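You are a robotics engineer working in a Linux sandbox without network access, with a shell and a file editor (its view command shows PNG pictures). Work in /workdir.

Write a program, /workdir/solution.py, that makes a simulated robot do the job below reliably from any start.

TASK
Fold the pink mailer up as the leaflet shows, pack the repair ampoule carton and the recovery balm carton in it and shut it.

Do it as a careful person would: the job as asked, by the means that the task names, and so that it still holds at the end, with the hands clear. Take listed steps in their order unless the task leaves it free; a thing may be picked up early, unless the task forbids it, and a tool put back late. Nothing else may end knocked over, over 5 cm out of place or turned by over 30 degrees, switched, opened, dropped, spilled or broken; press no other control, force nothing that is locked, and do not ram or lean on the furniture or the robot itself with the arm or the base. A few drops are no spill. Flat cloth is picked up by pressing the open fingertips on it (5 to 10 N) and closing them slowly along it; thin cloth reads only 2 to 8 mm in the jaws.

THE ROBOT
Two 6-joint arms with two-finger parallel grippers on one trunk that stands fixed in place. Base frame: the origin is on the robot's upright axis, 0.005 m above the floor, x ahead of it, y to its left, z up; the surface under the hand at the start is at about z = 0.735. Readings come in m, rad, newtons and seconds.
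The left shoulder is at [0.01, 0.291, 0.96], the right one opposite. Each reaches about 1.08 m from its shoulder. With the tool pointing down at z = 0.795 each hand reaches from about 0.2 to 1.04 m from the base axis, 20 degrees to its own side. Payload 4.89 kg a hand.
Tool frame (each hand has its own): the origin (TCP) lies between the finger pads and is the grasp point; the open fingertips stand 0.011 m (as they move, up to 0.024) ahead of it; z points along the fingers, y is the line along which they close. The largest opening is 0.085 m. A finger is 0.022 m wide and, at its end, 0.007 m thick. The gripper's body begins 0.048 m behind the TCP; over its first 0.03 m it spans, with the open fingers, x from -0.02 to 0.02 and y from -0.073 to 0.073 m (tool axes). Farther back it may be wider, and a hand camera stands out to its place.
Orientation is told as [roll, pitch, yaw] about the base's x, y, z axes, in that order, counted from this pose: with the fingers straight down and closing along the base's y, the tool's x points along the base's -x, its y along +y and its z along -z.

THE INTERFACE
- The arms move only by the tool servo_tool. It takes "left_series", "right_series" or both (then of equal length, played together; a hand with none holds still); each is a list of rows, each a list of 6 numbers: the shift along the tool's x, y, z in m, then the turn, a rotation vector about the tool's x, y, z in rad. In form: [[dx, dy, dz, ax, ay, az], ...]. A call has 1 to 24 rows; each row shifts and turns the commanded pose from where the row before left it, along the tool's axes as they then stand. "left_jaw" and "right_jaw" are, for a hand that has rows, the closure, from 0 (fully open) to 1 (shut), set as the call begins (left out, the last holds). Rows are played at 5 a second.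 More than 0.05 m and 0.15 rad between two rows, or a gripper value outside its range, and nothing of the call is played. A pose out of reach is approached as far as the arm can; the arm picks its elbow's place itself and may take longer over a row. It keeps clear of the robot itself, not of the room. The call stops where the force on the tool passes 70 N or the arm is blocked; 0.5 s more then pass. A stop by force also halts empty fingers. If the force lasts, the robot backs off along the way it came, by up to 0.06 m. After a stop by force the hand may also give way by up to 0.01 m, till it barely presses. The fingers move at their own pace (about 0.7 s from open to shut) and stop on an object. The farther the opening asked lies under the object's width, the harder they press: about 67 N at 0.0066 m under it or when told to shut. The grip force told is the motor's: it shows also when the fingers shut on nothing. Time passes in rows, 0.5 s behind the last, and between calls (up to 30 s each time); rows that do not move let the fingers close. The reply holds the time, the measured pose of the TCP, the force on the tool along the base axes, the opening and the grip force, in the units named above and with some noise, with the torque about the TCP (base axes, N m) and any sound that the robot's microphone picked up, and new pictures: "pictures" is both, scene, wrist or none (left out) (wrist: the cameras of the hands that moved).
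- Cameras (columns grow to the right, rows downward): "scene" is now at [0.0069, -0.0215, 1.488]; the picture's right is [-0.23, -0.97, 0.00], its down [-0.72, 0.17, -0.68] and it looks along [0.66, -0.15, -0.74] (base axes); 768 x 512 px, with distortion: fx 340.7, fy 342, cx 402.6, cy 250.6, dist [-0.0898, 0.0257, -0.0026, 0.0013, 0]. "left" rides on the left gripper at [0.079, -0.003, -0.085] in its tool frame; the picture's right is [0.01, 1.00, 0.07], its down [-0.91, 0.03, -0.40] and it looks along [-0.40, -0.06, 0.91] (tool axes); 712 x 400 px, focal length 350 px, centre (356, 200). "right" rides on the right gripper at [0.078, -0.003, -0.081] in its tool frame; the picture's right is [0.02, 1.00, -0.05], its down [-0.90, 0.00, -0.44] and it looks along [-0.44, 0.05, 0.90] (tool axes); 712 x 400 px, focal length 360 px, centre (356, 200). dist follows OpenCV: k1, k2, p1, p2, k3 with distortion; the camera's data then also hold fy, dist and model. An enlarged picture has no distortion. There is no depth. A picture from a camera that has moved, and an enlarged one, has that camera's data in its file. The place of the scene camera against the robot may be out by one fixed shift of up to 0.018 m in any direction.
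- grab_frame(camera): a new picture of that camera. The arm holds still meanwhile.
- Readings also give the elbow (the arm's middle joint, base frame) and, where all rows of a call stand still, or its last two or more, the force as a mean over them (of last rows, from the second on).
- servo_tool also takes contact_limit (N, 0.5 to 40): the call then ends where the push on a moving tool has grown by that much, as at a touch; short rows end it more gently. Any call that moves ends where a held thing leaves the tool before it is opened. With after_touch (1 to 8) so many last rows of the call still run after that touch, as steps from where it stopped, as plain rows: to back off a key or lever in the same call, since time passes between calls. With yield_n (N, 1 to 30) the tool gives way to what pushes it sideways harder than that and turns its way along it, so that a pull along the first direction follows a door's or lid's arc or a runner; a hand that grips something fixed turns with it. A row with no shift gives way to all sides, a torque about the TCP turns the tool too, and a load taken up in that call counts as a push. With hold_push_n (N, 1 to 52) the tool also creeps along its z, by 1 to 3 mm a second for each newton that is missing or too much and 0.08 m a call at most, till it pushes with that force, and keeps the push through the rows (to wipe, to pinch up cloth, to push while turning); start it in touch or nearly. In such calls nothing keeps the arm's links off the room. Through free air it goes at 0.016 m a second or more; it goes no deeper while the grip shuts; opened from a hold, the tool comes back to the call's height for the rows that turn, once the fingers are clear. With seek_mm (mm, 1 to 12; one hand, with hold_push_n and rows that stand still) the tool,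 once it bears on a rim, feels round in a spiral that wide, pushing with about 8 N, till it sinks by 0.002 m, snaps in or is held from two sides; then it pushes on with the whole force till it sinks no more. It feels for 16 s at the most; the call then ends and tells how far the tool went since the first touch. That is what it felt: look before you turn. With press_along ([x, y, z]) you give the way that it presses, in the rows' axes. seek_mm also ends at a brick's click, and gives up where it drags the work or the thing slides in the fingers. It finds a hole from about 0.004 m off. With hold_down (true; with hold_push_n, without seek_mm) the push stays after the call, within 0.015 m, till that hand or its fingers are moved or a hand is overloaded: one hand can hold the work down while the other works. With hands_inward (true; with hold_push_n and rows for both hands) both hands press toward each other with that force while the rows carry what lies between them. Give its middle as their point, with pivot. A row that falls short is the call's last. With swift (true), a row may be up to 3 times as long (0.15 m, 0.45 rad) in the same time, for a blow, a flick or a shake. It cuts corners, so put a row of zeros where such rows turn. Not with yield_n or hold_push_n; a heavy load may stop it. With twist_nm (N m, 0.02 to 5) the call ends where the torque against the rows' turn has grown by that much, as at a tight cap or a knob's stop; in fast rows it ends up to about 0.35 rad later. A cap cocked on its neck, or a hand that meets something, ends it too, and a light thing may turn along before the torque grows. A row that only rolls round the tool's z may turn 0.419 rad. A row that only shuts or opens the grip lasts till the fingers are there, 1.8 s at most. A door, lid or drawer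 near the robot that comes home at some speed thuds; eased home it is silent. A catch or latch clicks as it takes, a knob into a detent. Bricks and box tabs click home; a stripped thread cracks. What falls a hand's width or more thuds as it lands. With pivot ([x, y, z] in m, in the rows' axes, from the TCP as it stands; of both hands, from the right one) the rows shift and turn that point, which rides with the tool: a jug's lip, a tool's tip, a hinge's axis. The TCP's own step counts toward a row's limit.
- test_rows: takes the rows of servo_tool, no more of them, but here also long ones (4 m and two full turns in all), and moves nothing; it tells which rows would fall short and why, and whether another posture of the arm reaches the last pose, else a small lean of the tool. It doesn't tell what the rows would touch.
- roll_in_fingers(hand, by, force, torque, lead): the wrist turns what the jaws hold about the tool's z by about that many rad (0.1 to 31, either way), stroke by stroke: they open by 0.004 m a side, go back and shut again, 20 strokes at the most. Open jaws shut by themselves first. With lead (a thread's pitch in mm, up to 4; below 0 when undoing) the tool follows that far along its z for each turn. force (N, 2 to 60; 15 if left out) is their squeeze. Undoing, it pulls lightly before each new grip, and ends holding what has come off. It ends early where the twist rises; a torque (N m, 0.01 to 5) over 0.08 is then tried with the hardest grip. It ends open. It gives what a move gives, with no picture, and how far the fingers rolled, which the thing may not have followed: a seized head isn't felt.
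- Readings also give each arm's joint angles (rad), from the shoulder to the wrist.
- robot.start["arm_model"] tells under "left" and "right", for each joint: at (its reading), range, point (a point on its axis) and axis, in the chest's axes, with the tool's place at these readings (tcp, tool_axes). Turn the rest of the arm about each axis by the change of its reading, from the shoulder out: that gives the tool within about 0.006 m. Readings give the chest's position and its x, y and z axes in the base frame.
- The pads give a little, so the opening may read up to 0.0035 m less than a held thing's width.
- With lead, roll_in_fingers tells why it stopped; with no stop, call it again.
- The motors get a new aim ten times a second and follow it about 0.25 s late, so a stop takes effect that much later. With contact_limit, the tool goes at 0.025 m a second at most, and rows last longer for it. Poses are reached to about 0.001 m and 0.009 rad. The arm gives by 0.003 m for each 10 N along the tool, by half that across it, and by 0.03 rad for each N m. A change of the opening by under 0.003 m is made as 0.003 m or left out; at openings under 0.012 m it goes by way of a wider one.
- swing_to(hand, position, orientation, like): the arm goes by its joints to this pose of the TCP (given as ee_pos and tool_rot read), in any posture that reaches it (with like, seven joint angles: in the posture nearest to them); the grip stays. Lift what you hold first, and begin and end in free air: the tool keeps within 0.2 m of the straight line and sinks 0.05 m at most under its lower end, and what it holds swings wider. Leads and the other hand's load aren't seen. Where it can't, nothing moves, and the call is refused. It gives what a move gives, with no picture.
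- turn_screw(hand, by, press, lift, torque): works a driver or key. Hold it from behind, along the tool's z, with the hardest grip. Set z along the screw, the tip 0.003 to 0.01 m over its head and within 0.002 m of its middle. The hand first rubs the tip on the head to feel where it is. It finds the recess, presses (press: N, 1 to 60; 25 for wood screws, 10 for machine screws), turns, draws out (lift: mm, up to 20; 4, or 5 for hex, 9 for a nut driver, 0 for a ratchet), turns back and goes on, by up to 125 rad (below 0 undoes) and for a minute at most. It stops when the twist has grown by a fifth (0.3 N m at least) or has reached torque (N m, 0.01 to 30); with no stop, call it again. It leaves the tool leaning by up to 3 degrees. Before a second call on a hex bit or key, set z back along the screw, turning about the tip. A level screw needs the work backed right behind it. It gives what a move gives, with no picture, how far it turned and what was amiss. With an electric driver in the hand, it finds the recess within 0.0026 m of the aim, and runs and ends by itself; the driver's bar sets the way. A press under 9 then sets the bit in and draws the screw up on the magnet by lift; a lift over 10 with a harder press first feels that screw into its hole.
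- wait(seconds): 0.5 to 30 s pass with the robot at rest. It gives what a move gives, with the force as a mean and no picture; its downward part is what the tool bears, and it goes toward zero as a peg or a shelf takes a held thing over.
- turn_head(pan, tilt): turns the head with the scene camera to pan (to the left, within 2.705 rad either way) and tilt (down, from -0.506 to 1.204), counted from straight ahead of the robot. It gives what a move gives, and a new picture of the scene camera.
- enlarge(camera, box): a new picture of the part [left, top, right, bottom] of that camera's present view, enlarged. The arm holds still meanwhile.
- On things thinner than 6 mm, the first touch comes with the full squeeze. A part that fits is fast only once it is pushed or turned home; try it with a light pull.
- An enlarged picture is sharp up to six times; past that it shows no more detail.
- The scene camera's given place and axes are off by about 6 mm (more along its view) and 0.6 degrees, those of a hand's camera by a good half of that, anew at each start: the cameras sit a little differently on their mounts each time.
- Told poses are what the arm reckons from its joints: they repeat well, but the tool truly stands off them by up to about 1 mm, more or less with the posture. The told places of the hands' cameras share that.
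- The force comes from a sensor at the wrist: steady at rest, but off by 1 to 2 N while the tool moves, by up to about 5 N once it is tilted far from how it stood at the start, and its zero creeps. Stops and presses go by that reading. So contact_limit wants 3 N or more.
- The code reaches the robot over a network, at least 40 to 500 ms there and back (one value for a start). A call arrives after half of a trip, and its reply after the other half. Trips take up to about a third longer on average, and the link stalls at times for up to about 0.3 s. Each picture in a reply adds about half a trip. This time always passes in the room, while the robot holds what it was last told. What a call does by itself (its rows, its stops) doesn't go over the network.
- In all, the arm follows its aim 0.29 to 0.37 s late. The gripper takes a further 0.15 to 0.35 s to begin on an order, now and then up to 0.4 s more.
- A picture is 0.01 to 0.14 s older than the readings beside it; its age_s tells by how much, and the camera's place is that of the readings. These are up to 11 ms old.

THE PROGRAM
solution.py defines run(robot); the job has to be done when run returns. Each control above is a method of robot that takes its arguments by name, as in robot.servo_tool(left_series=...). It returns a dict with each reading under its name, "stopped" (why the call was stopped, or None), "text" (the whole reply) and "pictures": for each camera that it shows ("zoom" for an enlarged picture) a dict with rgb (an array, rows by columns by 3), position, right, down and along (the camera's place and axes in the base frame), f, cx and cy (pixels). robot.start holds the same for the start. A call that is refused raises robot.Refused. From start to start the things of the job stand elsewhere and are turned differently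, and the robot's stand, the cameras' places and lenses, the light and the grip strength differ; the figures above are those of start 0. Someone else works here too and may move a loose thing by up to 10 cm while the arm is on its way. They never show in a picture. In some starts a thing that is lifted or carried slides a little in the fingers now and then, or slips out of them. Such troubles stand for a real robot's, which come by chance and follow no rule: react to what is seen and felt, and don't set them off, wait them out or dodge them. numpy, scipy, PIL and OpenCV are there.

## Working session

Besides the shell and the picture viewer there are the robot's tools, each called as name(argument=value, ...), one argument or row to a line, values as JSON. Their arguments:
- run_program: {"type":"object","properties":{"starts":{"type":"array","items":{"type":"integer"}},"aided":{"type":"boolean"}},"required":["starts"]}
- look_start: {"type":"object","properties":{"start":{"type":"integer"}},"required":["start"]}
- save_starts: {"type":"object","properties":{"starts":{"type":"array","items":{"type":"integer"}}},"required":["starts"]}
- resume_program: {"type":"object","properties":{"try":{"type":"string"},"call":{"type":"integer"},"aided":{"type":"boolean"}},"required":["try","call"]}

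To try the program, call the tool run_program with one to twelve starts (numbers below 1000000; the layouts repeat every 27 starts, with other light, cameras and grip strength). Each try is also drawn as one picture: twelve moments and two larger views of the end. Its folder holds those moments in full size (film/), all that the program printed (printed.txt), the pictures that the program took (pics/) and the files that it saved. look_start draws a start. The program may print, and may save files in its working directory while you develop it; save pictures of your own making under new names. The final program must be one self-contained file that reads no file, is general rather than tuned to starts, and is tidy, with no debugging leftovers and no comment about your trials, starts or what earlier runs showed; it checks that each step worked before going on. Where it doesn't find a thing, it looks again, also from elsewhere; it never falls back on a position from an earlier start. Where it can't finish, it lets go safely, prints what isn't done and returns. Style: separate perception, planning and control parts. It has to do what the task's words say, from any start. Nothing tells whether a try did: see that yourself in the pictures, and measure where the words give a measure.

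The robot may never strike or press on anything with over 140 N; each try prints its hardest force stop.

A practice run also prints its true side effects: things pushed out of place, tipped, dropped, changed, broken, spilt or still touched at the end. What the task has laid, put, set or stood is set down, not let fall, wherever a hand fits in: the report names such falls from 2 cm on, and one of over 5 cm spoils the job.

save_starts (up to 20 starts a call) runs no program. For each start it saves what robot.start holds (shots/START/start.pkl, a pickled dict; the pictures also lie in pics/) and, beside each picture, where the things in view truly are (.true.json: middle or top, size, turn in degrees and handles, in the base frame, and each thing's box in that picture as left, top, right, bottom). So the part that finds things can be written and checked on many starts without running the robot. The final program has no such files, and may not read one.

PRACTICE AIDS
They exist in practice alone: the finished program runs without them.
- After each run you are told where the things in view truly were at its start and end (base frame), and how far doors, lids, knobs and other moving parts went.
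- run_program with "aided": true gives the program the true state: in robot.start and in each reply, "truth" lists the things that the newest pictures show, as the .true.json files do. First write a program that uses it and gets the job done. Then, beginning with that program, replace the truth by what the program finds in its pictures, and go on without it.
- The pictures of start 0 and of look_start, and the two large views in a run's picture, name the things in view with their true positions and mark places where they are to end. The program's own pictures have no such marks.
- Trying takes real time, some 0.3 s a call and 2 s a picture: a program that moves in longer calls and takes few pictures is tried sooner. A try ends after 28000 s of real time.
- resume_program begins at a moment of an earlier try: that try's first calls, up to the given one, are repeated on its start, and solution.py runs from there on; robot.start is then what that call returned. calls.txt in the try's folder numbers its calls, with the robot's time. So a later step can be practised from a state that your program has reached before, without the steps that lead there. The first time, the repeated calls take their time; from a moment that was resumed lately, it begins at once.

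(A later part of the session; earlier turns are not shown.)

```bash
cd /workdir/dev; cat mk.sh; wc -l src/*.py
```

```text
#!/bin/bash
# mk.sh [max troubles] [try:call,try:call..] [rows per call after replay] [stop at call] : logging build;  mk.sh final : clean build
cd /workdir/dev
if [ "$1" = final ]; then cat src/*.py > ../solution.py
else { cat src/*.py dv2.py; echo "MAX_TROUBLES = ${1:-1}"; echo "RESUME = '$2'"; echo "SLOW, STOP = ${3:-24}, ${4:-99999}"; cat tape.py; } > ../solution.py; fi
python3 -m py_compile ../solution.py
   72 src/a_geometry.py
   75 src/b_model.py
  381 src/b_perception.py
  307 src/c_planning.py
  124 src/d_control.py
  539 src/e_job.py
 1498 total
```

```bash
cd /workdir/dev; cat src/a_geometry.py src/b_model.py
```

```text
import re
from collections import namedtuple
from contextlib import suppress
from functools import partial

import cv2
import numpy as np
from scipy import ndimage
from scipy.optimize import least_squares
from scipy.spatial.transform import Rotation

# ============================================================================
# Geometry
# ============================================================================

U, V, Z = np.eye(3)
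LEFT, RIGHT = -1, 1
FRONT, BACK = -1, 1
SIDES = (LEFT, RIGHT)
HAND = {LEFT: "left", RIGHT: "right"}


class Failure(Exception):
    """A step that could not be made to work."""


def both(value):
    return dict.fromkeys(SIDES, value)


def sin(degrees):
    return np.sin(np.radians(degrees))


def cos(degrees):
    return np.cos(np.radians(degrees))


def heading(vector):
    return np.degrees(np.arctan2(vector[1], vector[0]))


def wrap(degrees, period=360):
    return (degrees + period / 2) % period - period / 2


def shift(x=0.0, y=0.0, z=0.0):
    pose = np.eye(4)
    pose[:3, 3] = x, y, z
    return pose


def turn(axis, degrees, about=(0, 0, 0)):
    pose = np.eye(4)
    pose[:3, :3] = cv2.Rodrigues(np.radians(degrees) * np.asarray(axis, float))[0]
    pose[:3, 3] = about - pose[:3, :3] @ about
    return pose


def apply(pose, points):
    return np.asarray(points, float) @ pose[:3, :3].T + pose[:3, 3]


def inverse(pose):
    return np.linalg.inv(pose)


def sweep(start, end, step=7.0):
    """Values from just after start up to end, at most step apart."""
    return np.linspace(start, end, int(np.ceil(abs(end - start) / step)) + 1)[1:]


# ============================================================================
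# The mailer
# ============================================================================
# Its frame: the origin on the table under the floor's middle, u to the right, v towards the lid.

SKIN = 1.5                  # half the card's thickness
HALF_DEPTH = 54.0           # to the creases of the front and back walls
HALF_WIDTH = 90.7           # to the creases of the outer walls
WALL = 63.0
RIM = WALL + SKIN
LID = 105.0
EAR_CREASE = 87.5
WING_CREASE = 79.2
TUCK_REST = 54              # what the tuck flap keeps of its fold
TUCKED = 60                 # the lid's angle from which its tuck flap is behind the front wall

Panel = namedtuple("Panel", "parent crease axis outline")


def cut_panels():
    """The flat blank: each panel with the panel it hangs on, its crease and its outline."""
    def panel(parent, crease, axis, outline, mirror=(1, 1)):
        flat = np.array([crease, *outline], float) * mirror
        points = np.column_stack([flat, np.full(len(flat), SKIN)])
        return Panel(parent, points[0], axis, points[1:])

    def whole(half):
        return half + [(-u, v) for u, v in reversed(half)]

    def strip(start, end, half):
        return [(start, -half), (end, -half), (end, half), (start, half)]

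    wall = whole([(87.5, 54), (87.5, 117)])
    tuck = whole([(75.5, 222), (75.5, 259), (72.5, 269), (65.5, 276), (56, 278.5)])
    ear = [(87.5, 56.5), (137.5, 56.5), (137.5, 99.5), (112, 114), (87.5, 116)]
    wing = [(79.2, 118.5), (93, 122), (105, 129), (120, 143), (133.3, 164), (133.3, 196), (79.2, 215)]
    inner = [(160.7, -51), (221.5, -48), (221.5, 48), (160.7, 51)]
    panels = {
        "floor": panel(None, (0, 0), U, strip(-90.7, 90.7, 54)),
        "front": panel("floor", (0, 54), -U, wall, (1, -1)),
        "back": panel("floor", (0, 54), U, wall),
        "lid": panel("back", (0, 117), U, whole([(80.5, 117), (80.5, 222)])),
        "tuck": panel("lid", (0, 222), U, tuck),
    }
    for side, name in HAND.items():
        axis, mirror = -side * V, (side, 1)
        panels.update({
            name + " front ear": panel("front", (87.5, 0), axis, ear, (side, -1)),
            name + " back ear": panel("back", (87.5, 0), axis, ear, mirror),
            name + " wing": panel("lid", (79.2, 0), axis, wing, mirror),
            name + " outer": panel("floor", (90.7, 0), axis, strip(90.7, 153.7, 55), mirror),
            name + " top": panel(name + " outer", (153.7, 0), axis, strip(153.7, 160.7, 51), mirror),
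            name + " inner": panel(name + " top", (160.7, 0), axis, inner, mirror),
        })
    return panels


PANELS = cut_panels()


def faces(folds, eye=None):
    """The panels' outlines with the creases folded by these angles: in mid card, or as an eye sees them."""
    placed, outlines = {None: np.eye(4)}, []
    for name, panel in PANELS.items():
        placed[name] = placed[panel.parent] @ turn(panel.axis, folds.get(name, 0), panel.crease)
        towards = 0 if eye is None else np.sign(apply(inverse(placed[name]), eye)[2])
        outlines.append(apply(placed[name], panel.outline + towards * SKIN * Z))
    return outlines


def with_lid_at(folds, lid):
    """The folds with the lid either sprung open or held down by its tuck flap inside the box."""
    return {**folds, "lid": lid, "tuck": TUCK_REST if lid < TUCKED else 179 - lid}
```

```bash
cd /workdir/dev; cat src/b_perception.py
```

```text
# ============================================================================
# Perception
# ============================================================================

class View:
    """A picture with its camera, in mm."""

    def __init__(self, picture, camera):
        self.camera = camera
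        self.rgb = np.asarray(picture["rgb"], np.float32)
        self.told = shift(*1000 * np.array(picture["position"]))
        axes = np.column_stack([picture[axis] for axis in ("right", "down", "along")])
        self.told[:3, :3] = Rotation.from_matrix(axes).as_matrix()
        self.pose = self.told
        self.focal = np.array([picture["f"], picture.get("fy", picture["f"])])
        self.centre = np.array([picture["cx"], picture["cy"]]) - 0.5
        self.lens = picture.get("dist", (0, 0, 0, 0, 0))

    def mount(self, error):
        """Correct the told pose by a shift and a turn in the camera's own axes."""
        self.pose = self.told @ shift(*error[:3]) @ turn(error[3:], 1)
        return self

    def project(self, points):
        local = apply(inverse(self.pose), points)
        x, y = np.moveaxis(local[..., :2] / np.maximum(local[..., 2:], 1), -1, 0)
        k1, k2, p1, p2, k3 = self.lens
        r2 = x * x + y * y
        gain = 1 + k1 * r2 + k2 * r2 ** 2 + k3 * r2 ** 3
        bent = (x * gain + 2 * p1 * x * y + p2 * (r2 + 2 * x * x),
                y * gain + p1 * (r2 + 2 * y * y) + 2 * p2 * x * y)
        return np.stack(bent, -1) * self.focal + self.centre

    def sample(self, points):
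        """The colours at a grid of points; black outside the picture."""
        return cv2.remap(self.rgb, self.project(points).astype(np.float32), None, cv2.INTER_LINEAR)


def grid(frame, half_u, half_v, step):
    """Points on a frame's ground plane, in rows along u."""
    u, v = np.meshgrid(np.arange(-half_u, half_u + 1, step), np.arange(-half_v, half_v + 1, step))
    return apply(frame, np.dstack([u, v, 0 * u]))


def table_white(view, frame):
    """The colour of the bare table round a frame, which shows the light's cast."""
    colours = view.sample(grid(frame @ shift(y=120), 450, 240, 10)).reshape(-1, 3)
    colours = colours[colours.min(1) > 70]
    if len(colours) < 20:
        return np.full(3, 200.0)
    ratio = colours[:, 0] / colours[:, 1]
    return np.median(colours[ratio < np.percentile(ratio, 20) + 0.06], axis=0)


def pinkness(view, frame):
    """Per pixel: about 0 on anything grey, 1 or more on the mailer."""
    white = table_white(view, frame)
    return (view.rgb[..., 0] - view.rgb[..., 1] * white[0] / white[1]) / 45


def fill(polygons, shape):
    mask = np.zeros(shape, np.uint8)
    for polygon in polygons:
        cv2.fillPoly(mask, [np.round(np.clip(polygon, -9999, 9999) * 16).astype(np.int32)], 1, shift=4)
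    return mask


def pick(image, pixels):
    return cv2.remap(image, np.float32(pixels), None, cv2.INTER_LINEAR, borderMode=cv2.BORDER_REPLICATE)


def eye_in(view, frame):
    return apply(inverse(frame), view.pose[:3, 3])


class Overlay:
    """Compares the mailer's outline with the pink in a view, both thrown onto the table."""

    STEP = 4.0

    def __init__(self, view, frame, half=560):
        self.view, self.frame, self.half = view, frame, half
        points = grid(frame, half, half, self.STEP)
        pink = np.float32(np.clip(pinkness(view, frame), 0, 1))
        hidden = view.sample(points).max(-1) < 45
        self.votes = np.float32(np.where(hidden, 0, 2 * pick(pink, view.project(points)) - 1))
        # A cut edge in front of other panels shows as a thin line without pink.
        self.scale = view.focal[0] / np.linalg.norm(eye_in(view, frame))
        seams = cv2.morphologyEx(pink, cv2.MORPH_BLACKHAT, np.ones((2 * int(3 * self.scale) + 1,) * 2))
        self.seams = np.maximum(seams - 0.15, 0)

    def shape(self, frame, folds):
        eye = eye_in(self.view, self.frame)
        outlines = [apply(inverse(self.frame) @ frame, face) for face in faces(folds, eye_in(self.view, frame))]
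        thrown = [eye[:2] + (face - eye)[:, :2] * eye[2] / np.maximum(eye[2] - face[:, 2:], 20)
                  for face in outlines]
        return fill([(face + self.half) / self.STEP for face in thrown], self.votes.shape)

    def best_frame(self, frame, folds, yaws):
        found = []
        for yaw in yaws:
            shape = self.shape(frame @ turn(Z, yaw), folds)
            left, top, width, height = cv2.boundingRect(shape)
            stamp = np.float32(shape[top:top + height, left:left + width])
            _, score, _, place = cv2.minMaxLoc(cv2.matchTemplate(self.votes, stamp, cv2.TM_CCORR))
            way = self.frame[:3, :2] @ (np.subtract(place, (left, top)) * self.STEP)
            found.append((score - 0.5 * abs(yaw), shift(*way) @ frame @ turn(Z, yaw)))
        return max(found, key=lambda item: item[0])[1]

    def match(self, frame, folds):
        edges = [np.int32(16 * self.view.project(apply(frame, face))) for face in faces(folds)]
        lines = cv2.polylines(np.zeros_like(self.seams), edges, True, 1, int(3 * self.scale + 1), shift=4)
        return (self.shape(frame, folds) * self.votes).sum() + 0.5 * (lines * self.seams).sum() / self.scale ** 2

    def best_fold(self, frame, folds, name):
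        def score(angle):
            return self.match(frame, {**folds, name: angle}) - 0.3 * abs(angle - expected)

        expected = folds.get(name, 0)
        return max(np.arange(-9, np.clip(expected + 28, 76, 121), 3), key=score)

    def best_lid(self, frame, folds):
        states = [with_lid_at(folds, lid) for lid in range(0, 91, 2)]
        return max(states, key=lambda state: self.match(frame, state) + state["lid"])

    def agreement(self, frame, folds):
        """The share of the outline's inside that is pink, of what can be seen of it."""
        votes = self.votes[self.shape(frame, folds) > 0]
        return (votes > 0).sum() / max((votes != 0).sum(), len(votes) / 2)


def edge_weights(spacing=5.0):
    """Matrices that make points along all panel edges, and their directions, from the corners."""
    corners = np.eye(sum(len(panel.outline) for panel in PANELS.values()))
    points, directions, first = [], [], 0
    for panel in PANELS.values():
        count = len(panel.outline)
        for here, there in zip(range(count), np.roll(range(count), -1)):
            length = np.linalg.norm(panel.outline[there] - panel.outline[here])
            along = (corners[first + there] - corners[first + here]) / length
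            for distance in np.arange(3, length - 2, spacing):
                points.append(corners[first + here] + distance * along)
                directions.append(along)
        first += count
    return np.array(points), np.array(directions)


EDGE_POINTS, EDGE_DIRECTIONS = edge_weights()


def corners_in(view, frame, folds):
    return apply(frame, np.vstack(faces(folds, eye_in(view, frame))))


def edge_marks(view, pink, frame, folds, reach):
    """Pair points of the expected outline with the nearest end of the pink, within reach mm."""
    scale = view.focal[0] / np.linalg.norm(eye_in(view, frame))
    corners = corners_in(view, frame, folds)
    pixels = view.project(EDGE_POINTS @ corners)
    normals = (view.project((EDGE_POINTS + EDGE_DIRECTIONS) @ corners) - pixels) @ [[0, 1], [-1, 0]]
    normals /= np.linalg.norm(normals, axis=1, keepdims=True) + 1e-9
    shape = fill([view.project(apply(frame, face)) for face in faces(folds, eye_in(view, frame))], pink.shape)
    aside = normals * max(4 * scale, 2)
    behind, ahead = pick(np.float32(shape), [pixels - aside, pixels + aside]).round()
    normals *= (behind - ahead)[:, None]
    offsets = np.linspace(-1.5, 1.5, 61) * max(reach * scale, 4)
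    profiles = pick(np.clip(pink, 0, 1 if reach > 4 else 3), pixels[:, None] + offsets[:, None] * normals[:, None])
    drops = -ndimage.gaussian_filter1d(profiles, 4, order=1)[:, 10:-10] * 10
    peak = drops.argmax(1)
    good = (drops.max(1) > 0.25) & (peak > 0) & (peak < 40)
    found = pixels + offsets[10 + peak, None] * normals
    return EDGE_POINTS[good], found[good], normals[good] / scale


MOUNT_SPREAD = {"scene": [10.0] * 3 + [0.6] * 3, "left": [3.0] * 3 + [0.35] * 3, "right": [3.0] * 3 + [0.35] * 3}

Fit = namedtuple("Fit", "frame folds mounts misfit")


def fit_outline(views, frame, folds, loose=(), rough_mounts=None):
    """Settle the mailer's place and its loose creases, or the cameras' mounts, on the seen edges."""
    cameras = rough_mounts or {}
    spread = np.concatenate([[50, 50, 20] + [3] * len(loose), *(MOUNT_SPREAD[name] for name in cameras)])
    pinks = [np.float32(pinkness(view, frame)) for view in views]

    def unpack(guess):
        guess = guess * spread
        mounts = dict(zip(cameras, guess[3 + len(loose):].reshape(-1, 6)))
        for view in views if cameras else ():
            view.mount(mounts[view.camera])
        bent = {name: folds.get(name, 0) + more for name, more in zip(loose, guess[3:])}
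        return frame @ shift(*guess[:2]) @ turn(Z, guess[2]), {**folds, **bent}, mounts

    def gaps(guess):
        place, angles, _ = unpack(guess)
        return np.concatenate([((view.project(weights @ corners_in(view, place, angles)) - found) * normals).sum(1)
                               for view, (weights, found, normals) in zip(views, marks)])

    def residuals(guess):
        gap = gaps(guess)
        return np.r_[gap / np.hypot(1, 3 * gap / reach), guess]

    guess = np.concatenate([np.zeros(3 + len(loose)), *cameras.values()]) / spread
    for reach in (24, 16, 10, 6, 4) if cameras else (12, 7, 4):
        place, angles, _ = unpack(guess)
        marks = [edge_marks(view, pink, place, angles, reach) for view, pink in zip(views, pinks)]
        guess = least_squares(residuals, guess, max_nfev=15, ftol=1e-4).x
    left = np.abs(gaps(guess))
    return Fit(*unpack(guess), np.median(left) if len(left) > 30 * len(views) else np.inf)


def find_blank(view):
    """The rough place of the flat blank anywhere in front of the robot, or None."""
    ahead = shift(750, 0, 738) @ turn(Z, -90)
    overlay = Overlay(view, ahead, half=720)
    frame = overlay.best_frame(ahead, {}, range(-90, 91, 3))
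    return frame if overlay.agreement(frame, {}) > 0.8 else None


def line_up_cameras(views, frame):
    """The fit of the flat blank and of the cameras' mounts, starting from the first view; or None."""
    places = [Overlay(view.mount(np.zeros(6)), frame).best_frame(frame, {}, range(-30, 31, 2)) for view in views]
    mounts = {view.camera: np.r_[(places[0] - place)[:3, 3] @ view.told[:3, :3], 0, 0, 0]
              for view, place in zip(views, places)}
    fit = fit_outline(views, places[0], {}, rough_mounts=mounts)
    agreement = np.mean([Overlay(view, fit.frame).agreement(fit.frame, {}) for view in views])
    return fit if fit.misfit < 0.8 and agreement > 0.88 else None


def find_mailer(view, frame, folds, creases):
    """The fit of the partly folded mailer near its last place, with these creases sought anew; or None."""
    overlay = Overlay(view, frame)
    if folds.get("lid", 0) > 15:
        states = [with_lid_at(folds, lid) for lid in (5, 35, 70, 90)]
    else:
        states = [dict(folds)] + [{**folds, wall: 0} for wall in ("front", "back") if wall in creases]
    frame, folds = max(((overlay.best_frame(frame, state, range(-40, 41, 4)), state) for state in states),
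                       key=lambda found: overlay.match(*found))
    for yaws in (range(-4, 5, 2), None):
        for name in creases:
            folds[name] = overlay.best_fold(frame, folds, name)
        frame = overlay.best_frame(frame, folds, yaws) if yaws else frame
    springy = [name for name in ("left outer", "right outer", "back") if 15 < folds.get(name, 0) < 80]
    if folds.get("back", 0) > 15:
        springy += ["lid", "tuck", "left wing", "right wing"]
    fit = fit_outline([view], frame, folds, sorted({*creases, *springy}))
    return fit if fit.misfit < 1.5 and overlay.agreement(fit.frame, fit.folds) > 0.6 else None


def find_table_edge(views, frame):
    """The frame on the table's front edge nearest to frame, its v into the table; or None."""
    depth, found = 280, []
    for yaw in np.arange(-125, -55, 0.5):
        across = shift(*frame[:3, 3]) @ turn(Z, yaw) @ shift(y=-depth / 2)
        points = grid(across, 300, depth / 2, 1)[:, ::10]
        light = np.hstack([view.sample(points).mean(-1) for view in views])
        rises = np.clip(light[2:] - light[:-2], 0, 60) * (np.roll(light, 4, axis=0)[1:-1] > 0)
        strength = rises.mean(1)
        found.append((strength.max(), across @ shift(y=strength.argmax() + 1 - depth / 2)))
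    strength, edge = max(found, key=lambda item: item[0])
    return edge if strength > 8 else None


def purple(red, green, blue):
    return np.minimum(red, blue) - 1.05 * green - 1.5 * np.maximum(red - blue, 0)


def light_green(red, green, blue):
    return np.minimum(green - np.maximum(red, blue), red - 0.65 * green)


CARTONS = {"repair ampoule carton": purple, "recovery balm carton": light_green}
CARTON_HEIGHT = 19.0
NEARBY, WHOLE_TABLE = (170, 170), (700, 450)

Carton = namedtuple("Carton", "frame width length")


def tint_at(view, frame, points, colour):
    return colour(*np.moveaxis(view.sample(points) / table_white(view, frame), -1, 0))


def find_carton(view, frame, colour, half=WHOLE_TABLE):
    """The largest patch of a carton's colour round a frame, as a box with its length along v; or None."""
    step = 0.5 if half == NEARBY else 2.0
    points = grid(frame @ shift(z=CARTON_HEIGHT), *half, step)
    tint = cv2.GaussianBlur(tint_at(view, frame, points, colour), (0, 0), 1 / step)
    broad = cv2.blur(np.clip(tint, -0.05, 0.2), (int(30 / step),) * 2)
    if broad.max() < 0.025:
        return None
    mask = np.uint8(tint > 0.55 * broad.max())
    mask = cv2.morphologyEx(mask, cv2.MORPH_OPEN, np.ones((int(3 / step),) * 2))
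    bridge = cv2.getStructuringElement(cv2.MORPH_ELLIPSE, (int(16 / step) + 1,) * 2)
    labels = ndimage.label(cv2.dilate(mask, bridge))[0]
    patch = points[(labels == labels.flat[broad.argmax()]) & (mask > 0)]
    if len(patch) * step ** 2 < 500:
        return None
    _, sides, yaw = cv2.minAreaRect(np.float32(patch[:, :2]))
    yaw = wrap(yaw + 90 * (sides[0] > sides[1]) + 90, 180) - 90
    below = shift(*view.pose[:2, 3], frame[2, 3]) @ turn(Z, yaw)
    local = apply(inverse(below), patch)[:, :2]
    low, high = local.min(0), local.max(0)
    # A side that faces the camera is seen down to its foot on the table.
    foot = 1 / (1 - CARTON_HEIGHT / eye_in(view, frame)[2])
    low, high = np.where(low > 0, low * foot, low), np.where(high < 0, high * foot, high)
    width, length = high - low
    if not (14 < width < 62 and 55 < length < 120):
        return None
    return Carton(below @ shift(*(low + high) / 2), width, length)


def measure_across(view, carton, colour):
    """The carton with its sides put where its colour ends most sharply, as seen from right above."""
    step, half = 0.2, carton.width / 2 + 6
    rim = int(9 / step)
    points = grid(carton.frame @ shift(z=CARTON_HEIGHT), half, 0.35 * carton.length, step)
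    rise = ndimage.gaussian_filter1d(tint_at(view, carton.frame, points, colour).mean(0), 4, order=1)
    across = step * np.arange(len(rise)) - half
    left, right = across[:rim][rise[:rim].argmax()], across[-rim:][rise[-rim:].argmin()]
    return Carton(carton.frame @ shift((left + right) / 2), right - left, carton.length)


def is_whole(carton):
    return 32 < carton.width < 55 and 77 < carton.length < 106


def coincide(carton, other):
    first, second = (apply(sight.frame, [-30 * V, 30 * V]) for sight in (carton, other))
    return np.abs(first - second).max() < 12


def has_stayed(carton, before, now, reach=25):
    """Whether two views show the print on the carton's near half in one place; glare may hide the rest."""
    def pattern(view, margin):
        near = carton.frame @ shift(0, -carton.length / 4, CARTON_HEIGHT)
        light = view.sample(grid(near, carton.width // 2 + 5 + margin, carton.length // 4 + margin, 1)).mean(-1)
        return cv2.blur(light, (3, 3)) - cv2.blur(light, (9, 9))

    scores = cv2.matchTemplate(pattern(now, reach), pattern(before, 0), cv2.TM_CCOEFF_NORMED)
    _, likeness, _, (across, along) = cv2.minMaxLoc(scores)
    return likeness > 0.3 and abs(across - reach) <= 4 and abs(along - reach) <= 8


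def shows_inside(view, frame, colour):
    """Whether a carton's colour is seen on the box's floor."""
    points = grid(frame @ shift(z=CARTON_HEIGHT), 80, 50, 2)
    return (cv2.blur(tint_at(view, frame, points, colour), (3, 3)) > 0.03).sum() > 100


def sticks_out(view, frame):
    """Whether, seen from above, the tuck flap shows in front of the box."""
    pixels = view.project(grid(frame @ shift(0, -72, 85), 50, 4, 2))
    return (pick(np.float32(pinkness(view, frame)), pixels) > 0.5).mean() > 0.25


class Eyes:
    """Takes pictures and applies what is known of the cameras' mounts."""

    def __init__(self, robot):
        self.robot = robot
        self.mounts = {name: np.zeros(6) for name in MOUNT_SPREAD}
        self.scene = View(robot.start["pictures"]["scene"], "scene")

    def grab(self, camera):
        picture = self.robot.grab_frame(camera=camera)["pictures"][camera]
        return View(picture, camera).mount(self.mounts[camera])

    def turn_head(self, pan, tilt):
        self.scene = View(self.robot.turn_head(pan=pan, tilt=tilt)["pictures"]["scene"], "scene")

    def zoom(self, points):
        """An enlarged picture of the scene camera that takes in these points."""
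        pixels = self.scene.mount(self.mounts["scene"]).project(points)
        whole = np.array(self.scene.rgb.shape[1::-1])
        half = whole / 2 * np.clip(((np.ptp(pixels, axis=0) + 24) / whole).max(), 1 / 6, 0.9)
        middle = np.clip((pixels.min(0) + pixels.max(0)) / 2, half, whole - half)
        box = [int(edge) for edge in (*middle - half, *middle + half)]
        picture = self.robot.enlarge(camera="scene", box=box)["pictures"]["zoom"]
        return View(picture, "scene").mount(self.mounts["scene"])
```

```bash
cd /workdir/dev; cat src/c_planning.py src/d_control.py
```

```text
# ============================================================================
# Planning
# ============================================================================
# Poses of the tool in the mailer's frame, written for the right hand and mirrored for the left.

OPEN, SHUT = 85.0, 0.0
ORIGIN, TIP, HEEL, TOE = (0, 0, 0), (0, 0, 24), (-11, 0, 24), (11, 0, 24)
PAD = 6.5


def finger_reach(opening):
    """How far the fingertips stand ahead of the tool's origin."""
    return np.sqrt(57.49 ** 2 - (opening / 2 - 5.7) ** 2) - 33.1


def tool(out=0.0, front=0.0, spin=90.0):
    """An attitude: pointing down, with the camera spun from the robot's side (0) to the other
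    hand's (90), then leaning out to the hand's own side and to the front."""
    down = np.eye(4)
    down[:3, :3] = np.column_stack([-V, -U, -Z])
    return turn(U, front) @ turn(V, out) @ turn(Z, -spin) @ down


def put(point, attitude, tip):
    """The pose with that attitude whose own point tip lies at point."""
    return shift(*point) @ attitude @ shift(*-np.asarray(tip, float))


def touch(point, normal, attitude):
    """The pose in which the shut fingertips touch a surface at that point."""
    facing = attitude[:3, :3].T @ normal
    half = np.array([TOE[0], PAD])
    contact = -half * np.clip(facing[:2] / 0.3, -1, 1)
    overlap = half @ np.abs(facing[:2]) + contact @ facing[:2]
    return put(point + overlap * normal, attitude, (*contact, TIP[2]))


def for_hand(side, pose):
    return np.diag([side, 1, 1, 1]) @ pose @ np.diag([1, side, 1, 1])


def arc(pose_at, *angles, step=7.0):
    """The poses along a fold that runs through these angles."""
    return [pose_at(angle) for start, end in zip(angles, angles[1:]) for angle in sweep(start, end, step)]


SHOULDER = np.array([60.0, -420.0, 960.0])
HAND_LENGTH, WRIST_OFFSET, WRIST_LINK, LONGEST_STRETCH = 242.0, 134.0, 100.0, 805.0


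def stretch(side, pose):
    """How far a pose in the base frame takes the forearm's end from the shoulder."""
    wrist = pose[:3, 3] - HAND_LENGTH * pose[:3, 2] - SHOULDER * (1, side, 1)
    azimuth = heading(wrist) - side * np.degrees(np.arcsin(min(1, WRIST_OFFSET / np.hypot(*wrist[:2]))))
    plane = np.array([(cos(azimuth), sin(azimuth), 0), Z])
    ahead, up = plane @ pose[:3, 2]
    return np.linalg.norm(plane @ wrist - WRIST_LINK * np.array([-up, ahead]) / np.hypot(ahead, up))


def within_reach(side, pose, pivot=TIP):
    """The pose, leaned about a point of its own towards the robot as far as the arm needs it."""
    axis = np.cross(pose[:3, 2], (1, 0, 0))
    for lean in range(40):
        leaned = turn(axis / np.linalg.norm(axis), lean, apply(pose, pivot)) @ pose
        if stretch(side, leaned) < LONGEST_STRETCH:
            break
    return leaned


PARKED = put((300, -60, 180), tool(15, spin=0), TIP)
OVERVIEW = put((150, -60, 310), tool(15, spin=0), TIP)
SIDE_VIEW = put((210, 60, 270), tool(45), TIP)
LID_VIEW = put((210, 0, 110), tool(70), TIP)
LOOKOUTS = (PARKED, shift(20, 110, 60) @ PARKED, OVERVIEW, shift(120, 0, 80) @ PARKED)


# --- Sliding the blank until its front wall overhangs the table

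EDGE_DISTANCE = 70.0
NOTCH = (137.5 + PAD, 55 + TOE[0])      # of fingertips in the corner between an ear and a side flap
NOTCH_SLACK = 5.0


def on_side_flap(height):
    return put((125, 0, height), tool(20), HEEL)


def pushing_end(side, way):
    """The edge by which a side flap has to be pushed for the blank to go that way."""
    return BACK if apply(way, side * NOTCH[0] * U)[1] < 0 else FRONT


def by_notch(end, height):
    return put((NOTCH[0] + NOTCH_SLACK, end * (NOTCH[1] + NOTCH_SLACK), height), tool(spin=0), TIP)


def into_notch(side, end):
    return shift(-side * (NOTCH_SLACK - 1), -end * NOTCH_SLACK)


def work_place(edge, obstacles):
    """The place on the table's edge, and a later turn, that leave room for the hands and suit both arms."""
    def cost(choice):
        place = choice[0] @ turn(Z, choice[1])
        spots = [apply(inverse(place), obstacle) for obstacle in obstacles]
        crowding = [np.interp(v, (70, 150, 300), (345, 270, 220)) - abs(u) for u, v, _ in spots]
        straining = [stretch(side, place @ for_hand(side, farthest)) - LONGEST_STRETCH for side in SIDES]
        return np.sum(np.square([*np.maximum(crowding + straining, 0), 0.08 * place[1, 3], 0.5 * choice[1]]))

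    farthest = shift(70, 20) @ behind_wing(-25)
    places = [edge @ shift(along, EDGE_DISTANCE) for along in range(-150, 151, 10)]
    return min(((place, yaw) for place in places for yaw in range(-15, 16, 3)), key=cost)


# --- Back wall

FROM_FRONT = turn(Z, 15) @ tool(front=60, spin=0)


def on_overhang(height):
    return put((30, -104, height), FROM_FRONT, TOE)


def on_floor(height):
    return put((-10, -20, height), FROM_FRONT, TOE)


def under_tuck(angle):
    """Beyond the wing the blank rests on the fingertip alone, too flat to slide off the table."""
    raised = turn(U, angle, (0, HALF_DEPTH, SKIN))
    return touch(apply(raised, (48, 246, 0)), -raised[:3, 2], tool(64))


# --- Front wall, by which the mailer is also held

WALL_GAP = 30.0
BACKED_OFF = shift(z=-64)   # coming and going along the fingers, the knuckles pass outside a folded wing
FRONT_WALL_REST = 58        # the most that it keeps of its fold when let go


def on_floor_from_side(height):
    return put((10, -10, height), tool(30, spin=0), (0, -PAD, TIP[2]))


def under_front_wall(angle):
    point = apply(turn(U, -angle, (0, -HALF_DEPTH, SKIN)), (25, -104, 0))
    return put(point, turn(Z, 30) @ tool(front=45, spin=0), HEEL)


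def on_front_wall(angle):
    upright = put((45, -HALF_DEPTH, RIM - 4), tool(50), ORIGIN)
    return turn(U, 90 - angle, (0, -HALF_DEPTH, SKIN)) @ upright


# --- Ears

EARS_GAP = 26.0


def behind_ear(end, wall, angle, radius=38.0):
    """The hand swerves as the ear nears its wall, so that the knuckles clear that wall."""
    outside = 11 * cos(angle) - radius * sin(angle)
    height = max(24, (23 + outside * cos(wall)) / sin(wall))
    upright = (EAR_CREASE + radius * cos(angle) + SKIN * sin(angle), end * (HALF_DEPTH + outside), height)
    point = apply(turn(U, end * (wall - 90), (0, end * HALF_DEPTH, SKIN)), upright)
    return put(point, turn(Z, -end * np.interp(angle, (70, 150), (0, 27))) @ tool(45), TOE)


def on_ears(back_ear, back_wall, radius=61.0):
    """One fingertip on each ear of a side; the back one draws its ear and the back wall upright."""
    angle = back_wall - np.interp(back_wall, (70, 90), (53, 56.5))
    point = (np.interp(back_wall, (70, 78, 90), (EAR_CREASE + 30 * cos(back_ear), 87, 85)),
             HALF_DEPTH - radius * sin(angle), SKIN + radius * cos(angle))
    return put(point, tool(15), (0, EARS_GAP / 2 + PAD, finger_reach(EARS_GAP)))


# --- Side walls

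LOWER_PAD, UPPER_NAIL = (0, -OPEN / 2, finger_reach(OPEN)), (0, PAD, TIP[2])


def scoop(u, height, blade=LOWER_PAD):
    """A fingertip as a shovel: the lower one of the open hand, or the upper one of the shut hand."""
    return put((u, 0, height), tool(45, spin=0), blade)


def under_side_flap(angle, radius=112.0, blade=LOWER_PAD):
    return scoop(HALF_WIDTH + radius * cos(angle) + SKIN * sin(angle), SKIN + radius * sin(angle), blade)


ROLL_GAP = 56.0
SQUEEZED = 9.9              # the opening at which outer wall, ears and inner wall lie tight
# Opening, height and lean, such that the inner fingertip hardly slides on the wall that it turns.
PINCHES = ((43, 38, 0), (32, 28, 0), (32, 16, 0), (26, 17, 0), (20, 17, 1), (14.2, 20, 2), (11.1, 24, -1), (8, 24, -1))


def over_wall_top(angle, radius=47.0):
    """The inner finger pushes nearly end on, as an open finger curls under a load on its back."""
    point = (HALF_WIDTH - 7 * sin(angle / 2) - radius * sin(angle) + 8.5 * cos(angle), 0,
             RIM + 7 * cos(angle / 2) + radius * cos(angle) + 8.5 * sin(angle))
    return put(point, tool(np.clip(85 - angle, 0, 50), spin=0), (0, ROLL_GAP / 2 + 5, finger_reach(ROLL_GAP) - 5))


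def round_rolled_wall(angle):
    """The outer finger raises an outer wall whose inner wall already leans over the ears."""
    point = (HALF_WIDTH + 52 * cos(angle) + 2 * sin(angle), 0, SKIN + 52 * sin(angle) - 2 * cos(angle))
    return put(point, tool(55, spin=0), (0, -ROLL_GAP / 2, finger_reach(ROLL_GAP)))


def astride_side_wall(gap, height, lean):
    """The outer finger lies against the outer wall while the inner one closes in."""
    return put((HALF_WIDTH + 2, 0, height), tool(lean, spin=0), (0, -gap / 2, finger_reach(gap)))


def rocking(gap):
    """Leaning out, the inner finger takes the load off tabs that stick on the floor."""
    return arc(partial(astride_side_wall, gap, 20), 0, np.clip(1.5 * gap - 13, 3, 8), 0, step=1.5)


def on_wall_top(height):
    return put((84, 0, height), tool(spin=0), TIP)


# --- Cartons (in the carton's frame, the same for both hands)

SLANTS = (0, 22, -15)       # of the line of sight, to get away from glare


def carton_view(side, carton, slant):
    in_sight = (33, 0, 134)
    above = put(ORIGIN, tool(front=slant, spin=0), in_sight)
    return inverse(carton.frame) @ within_reach(side, carton.frame @ above, in_sight)


def carton_grip(side, carton):
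    upright = put((0, -14, 5), tool(spin=0), (0, 0, finger_reach(carton.width)))
    return inverse(carton.frame) @ within_reach(side, carton.frame @ upright)


def berth(side, carton, push, height):
    """A carton's place against the back wall, rolled so that the knuckles clear the side wall."""
    place = shift(side * 35, HALF_DEPTH - SKIN - carton.length / 2 + push, height)
    return place @ turn(V, -side * 13, (-side * carton.width / 2, 0, 0))


# --- Lid

WING_GAP, WING_PINCH = 70.0, 10.0
TUCK_GAP, TUCK_PINCH = 50.0, 34.0
TUCK_FOLD = 116.0           # just enough to pass the front wall: the flap's spring is what keeps the lid shut


def on_lid_side(back=0.0):
    return put((57, HALF_DEPTH, 128), tool(55), TIP) @ shift(z=-back)


def behind_wing(angle):
    point = (WING_CREASE + 40 * cos(angle) + 6 * sin(angle), HALF_DEPTH - 40 * sin(angle) + 6 * cos(angle), RIM + 50)
    return put(point, tool(65), (0, -WING_GAP / 2 - 3, finger_reach(WING_GAP) - 4))


def astride_lid(gap):
    return put((48, HALF_DEPTH + SKIN, RIM + 50), tool(65), (0, gap / 2, finger_reach(gap) - 4))


def along_lid(lean):
    return np.array([0, -sin(lean), cos(lean)])


def off_lid(lean):
    return np.array([0, cos(lean), sin(lean)])


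def lid_point(lid, radius):
    return (0, HALF_DEPTH, RIM) + radius * along_lid(lid)


def on_tuck(tuck):
    return touch(lid_point(0, LID) + 45 * along_lid(tuck) + SKIN * off_lid(tuck), off_lid(tuck), tool(55, spin=0))


def behind_box(gap):
    return touch((55, HALF_DEPTH + SKIN + gap, 38), V, turn(Z, 10) @ tool(62, spin=0))


def astride_tuck(lid, front=0.0, tuck=TUCK_FOLD):
    """One fingertip on the lid. Leaning with the lid, the other holds the tuck flap folded."""
    point = lid_point(lid, LID + 35 * cos(tuck) + SKIN) + SKIN * off_lid(lid) - 30 * U
    return put(point, tool(30, front), (HEEL[0], TUCK_PINCH / 2, finger_reach(TUCK_PINCH)))


def over_tuck(lid, tuck):
    """The front fingertip rides down on the tuck flap without sliding, the other stays clear behind the lid."""
    point = lid_point(lid, LID) + 35 * along_lid(lid + tuck) + (SKIN + max(0, PAD * cos(tuck))) * off_lid(lid + tuck)
    return put(point - 30 * U, tool(30, lid), (HEEL[0], -TUCK_GAP / 2, finger_reach(TUCK_GAP)))


def beside_box(gap, tilt=0.0):
    level = touch((HALF_WIDTH + SKIN + gap, -38, 40), U, tool(60, 14))
    return turn(U, -tilt, (0, HALF_DEPTH + SKIN, 0)) @ level


def clear_of_edge(frame, edge, margin=18.0):
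    corners = apply(inverse(edge) @ frame, PANELS["floor"].outline)
    return shift(*edge[:3, 1] * max(0, margin - corners[:, 1].min())) @ frame


# ============================================================================
# Control
# ============================================================================

TOOL_AT_ZERO = np.diag([-1.0, 1.0, -1.0])
MAX_ROWS = 24


class Arms:
    """Moves both hands through poses in the base frame and keeps the newest readings."""

    def __init__(self, robot):
        self.robot = robot
        self.reading = robot.start
        self.aim = {side: self.pose(side) for side in SIDES}
        self.clicks = 0

    def pose(self, side):
        pose = shift(*1000 * np.array(self.reading[HAND[side] + "_ee_pos"]))
        told = Rotation.from_euler("xyz", self.reading[HAND[side] + "_tool_rot"])
        pose[:3, :3] = told.as_matrix() @ TOOL_AT_ZERO
        return pose

    def force(self, side):
        return np.array(self.reading[HAND[side] + "_force"])

    def opening(self, side):
        return 1000 * self.reading[HAND[side] + "_width"]

    def squeeze(self, side):
        return self.reading[HAND[side] + "_grasp_force"]

    def move(self, paths, jaws=None, step=45.0, rest=0, carrying=False, **options):
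        """Play one pose or a list of poses per hand, at most step mm a row; jaws are openings in mm.

        Returns False if a touch that was asked for ended the move.
        """
        jaws = jaws or {}
        tracks = self._interpolate({**{side: self.aim[side] for side in jaws}, **paths}, step, rest)
        while any(len(track) > 1 for track in tracks.values()):
            order = {HAND[side] + "_series": self._rows(track[:MAX_ROWS + 1]) for side, track in tracks.items()}
            order.update({HAND[side] + "_jaw": float(1 - gap / OPEN) for side, gap in jaws.items()})
            self.reading = self.robot.servo_tool(**order, **options)
            stop, text = self.reading["stopped"], self.reading["text"]
            self.clicks += "".join(re.findall("heard:.*", text)).count("click")
            if stop:
                row = int(re.search(r"row (\d+)", stop + " row 1").group(1))
                ahead = {**self.aim, **{side: track[min(row, len(track) - 1):] for side, track in tracks.items()}}
                self.aim = {side: self.pose(side) for side in SIDES}
                if "contact_limit" in options and "changed" in stop:
                    return False
                if carrying or "left the tool" not in stop:
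                    raise Failure("a move " + stop)
                # Card that springs away from the pads also counts as having left the tool.
                tracks = self._interpolate(ahead, step, rest)
                continue
            for side, track in tracks.items():
                tracks[side] = track = track[min(MAX_ROWS, len(track) - 1):]
                self.aim[side] = self.pose(side) if HAND[side] + " hand out of reach" in text else track[0]
            for side, track in tracks.items():
                if np.linalg.norm(track[0][:3, 3] - self.aim[side][:3, 3]) > 30:
                    raise Failure(f"the {HAND[side]} hand cannot reach its place")
                track[0] = self.aim[side]
        return True

    def _interpolate(self, paths, step, rest):
        paths = {side: [within_reach(side, pose) for pose in np.reshape(path, (-1, 4, 4))]
                 for side, path in paths.items()}
        tracks = {side: [self.aim[side]] for side in paths}
        for index in range(max(map(len, paths.values()), default=0)):
            legs, count = {}, 1
            for side, path in paths.items():
                leg = inverse(tracks[side][-1]) @ path[min(index, len(path) - 1)]
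                spin = Rotation.from_matrix(leg[:3, :3]).as_rotvec(degrees=True)
                legs[side] = tracks[side][-1], leg[:3, 3], spin
                size = max(np.linalg.norm(leg[:3, 3]) / step, np.linalg.norm(spin) / 8)
                count = max(count, int(np.ceil(size - 1e-6)))
            for side, (start, way, spin) in legs.items():
                tracks[side] += [start @ shift(*way * part) @ turn(spin, part)
                                 for part in np.arange(1, count + 1) / count]
        return {side: track + track[-1:] * rest for side, track in tracks.items()}

    @staticmethod
    def _rows(track):
        legs = [inverse(before) @ after for before, after in zip(track, track[1:])]
        return [np.r_[leg[:3, 3] / 1000, Rotation.from_matrix(leg[:3, :3]).as_rotvec()].round(7).tolist()
                for leg in legs]

    def shed_drift(self, sides):
        """Rows are relative, so their small errors add up; hands in free air tell where the aim really is."""
        for side in sides:
            self.aim[side] = shift(*(self.pose(side) - self.aim[side])[:3, 3]) @ self.aim[side]

    def set_jaws(self, jaws, rest=0):
        self.move({}, jaws, rest=rest)

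    def grip_gently(self, side, width):
        """Close on a frail thing of known width, and farther only while the squeeze is too light."""
        for more in (5.5, 2.0, -2.9, -6.1, -9.3):
            self.set_jaws({side: width + more}, rest=2)
            if self.squeeze(side) > 6:
                return True
        return False

    def lift(self, sides, height, **options):
        return self.move({side: shift(z=height) @ self.aim[side] for side in sides}, **options)

    def press_down(self, sides, force):
        """From 4 mm above a surface, press on it with that force and with none along it."""
        self.lift(sides, 0, rest=2)
        zero = {side: self.force(side) for side in sides}
        self.lift(sides, -6.5, step=2.5, rest=2)
        for _ in range(5):
            goals = {}
            for side in sides:
                felt = self.force(side) - zero[side]
                if abs(felt[2] - force) > max(0.15 * force, 2) or np.hypot(*felt[:2]) > 2.5:
                    along = felt[:2] * force / max(felt[2], force / 4)
                    goals[side] = shift(*0.25 * along, 0.4 * (felt[2] - force)) @ self.aim[side]
            if not goals:
                return
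            self.move(goals, step=3, rest=2)
```

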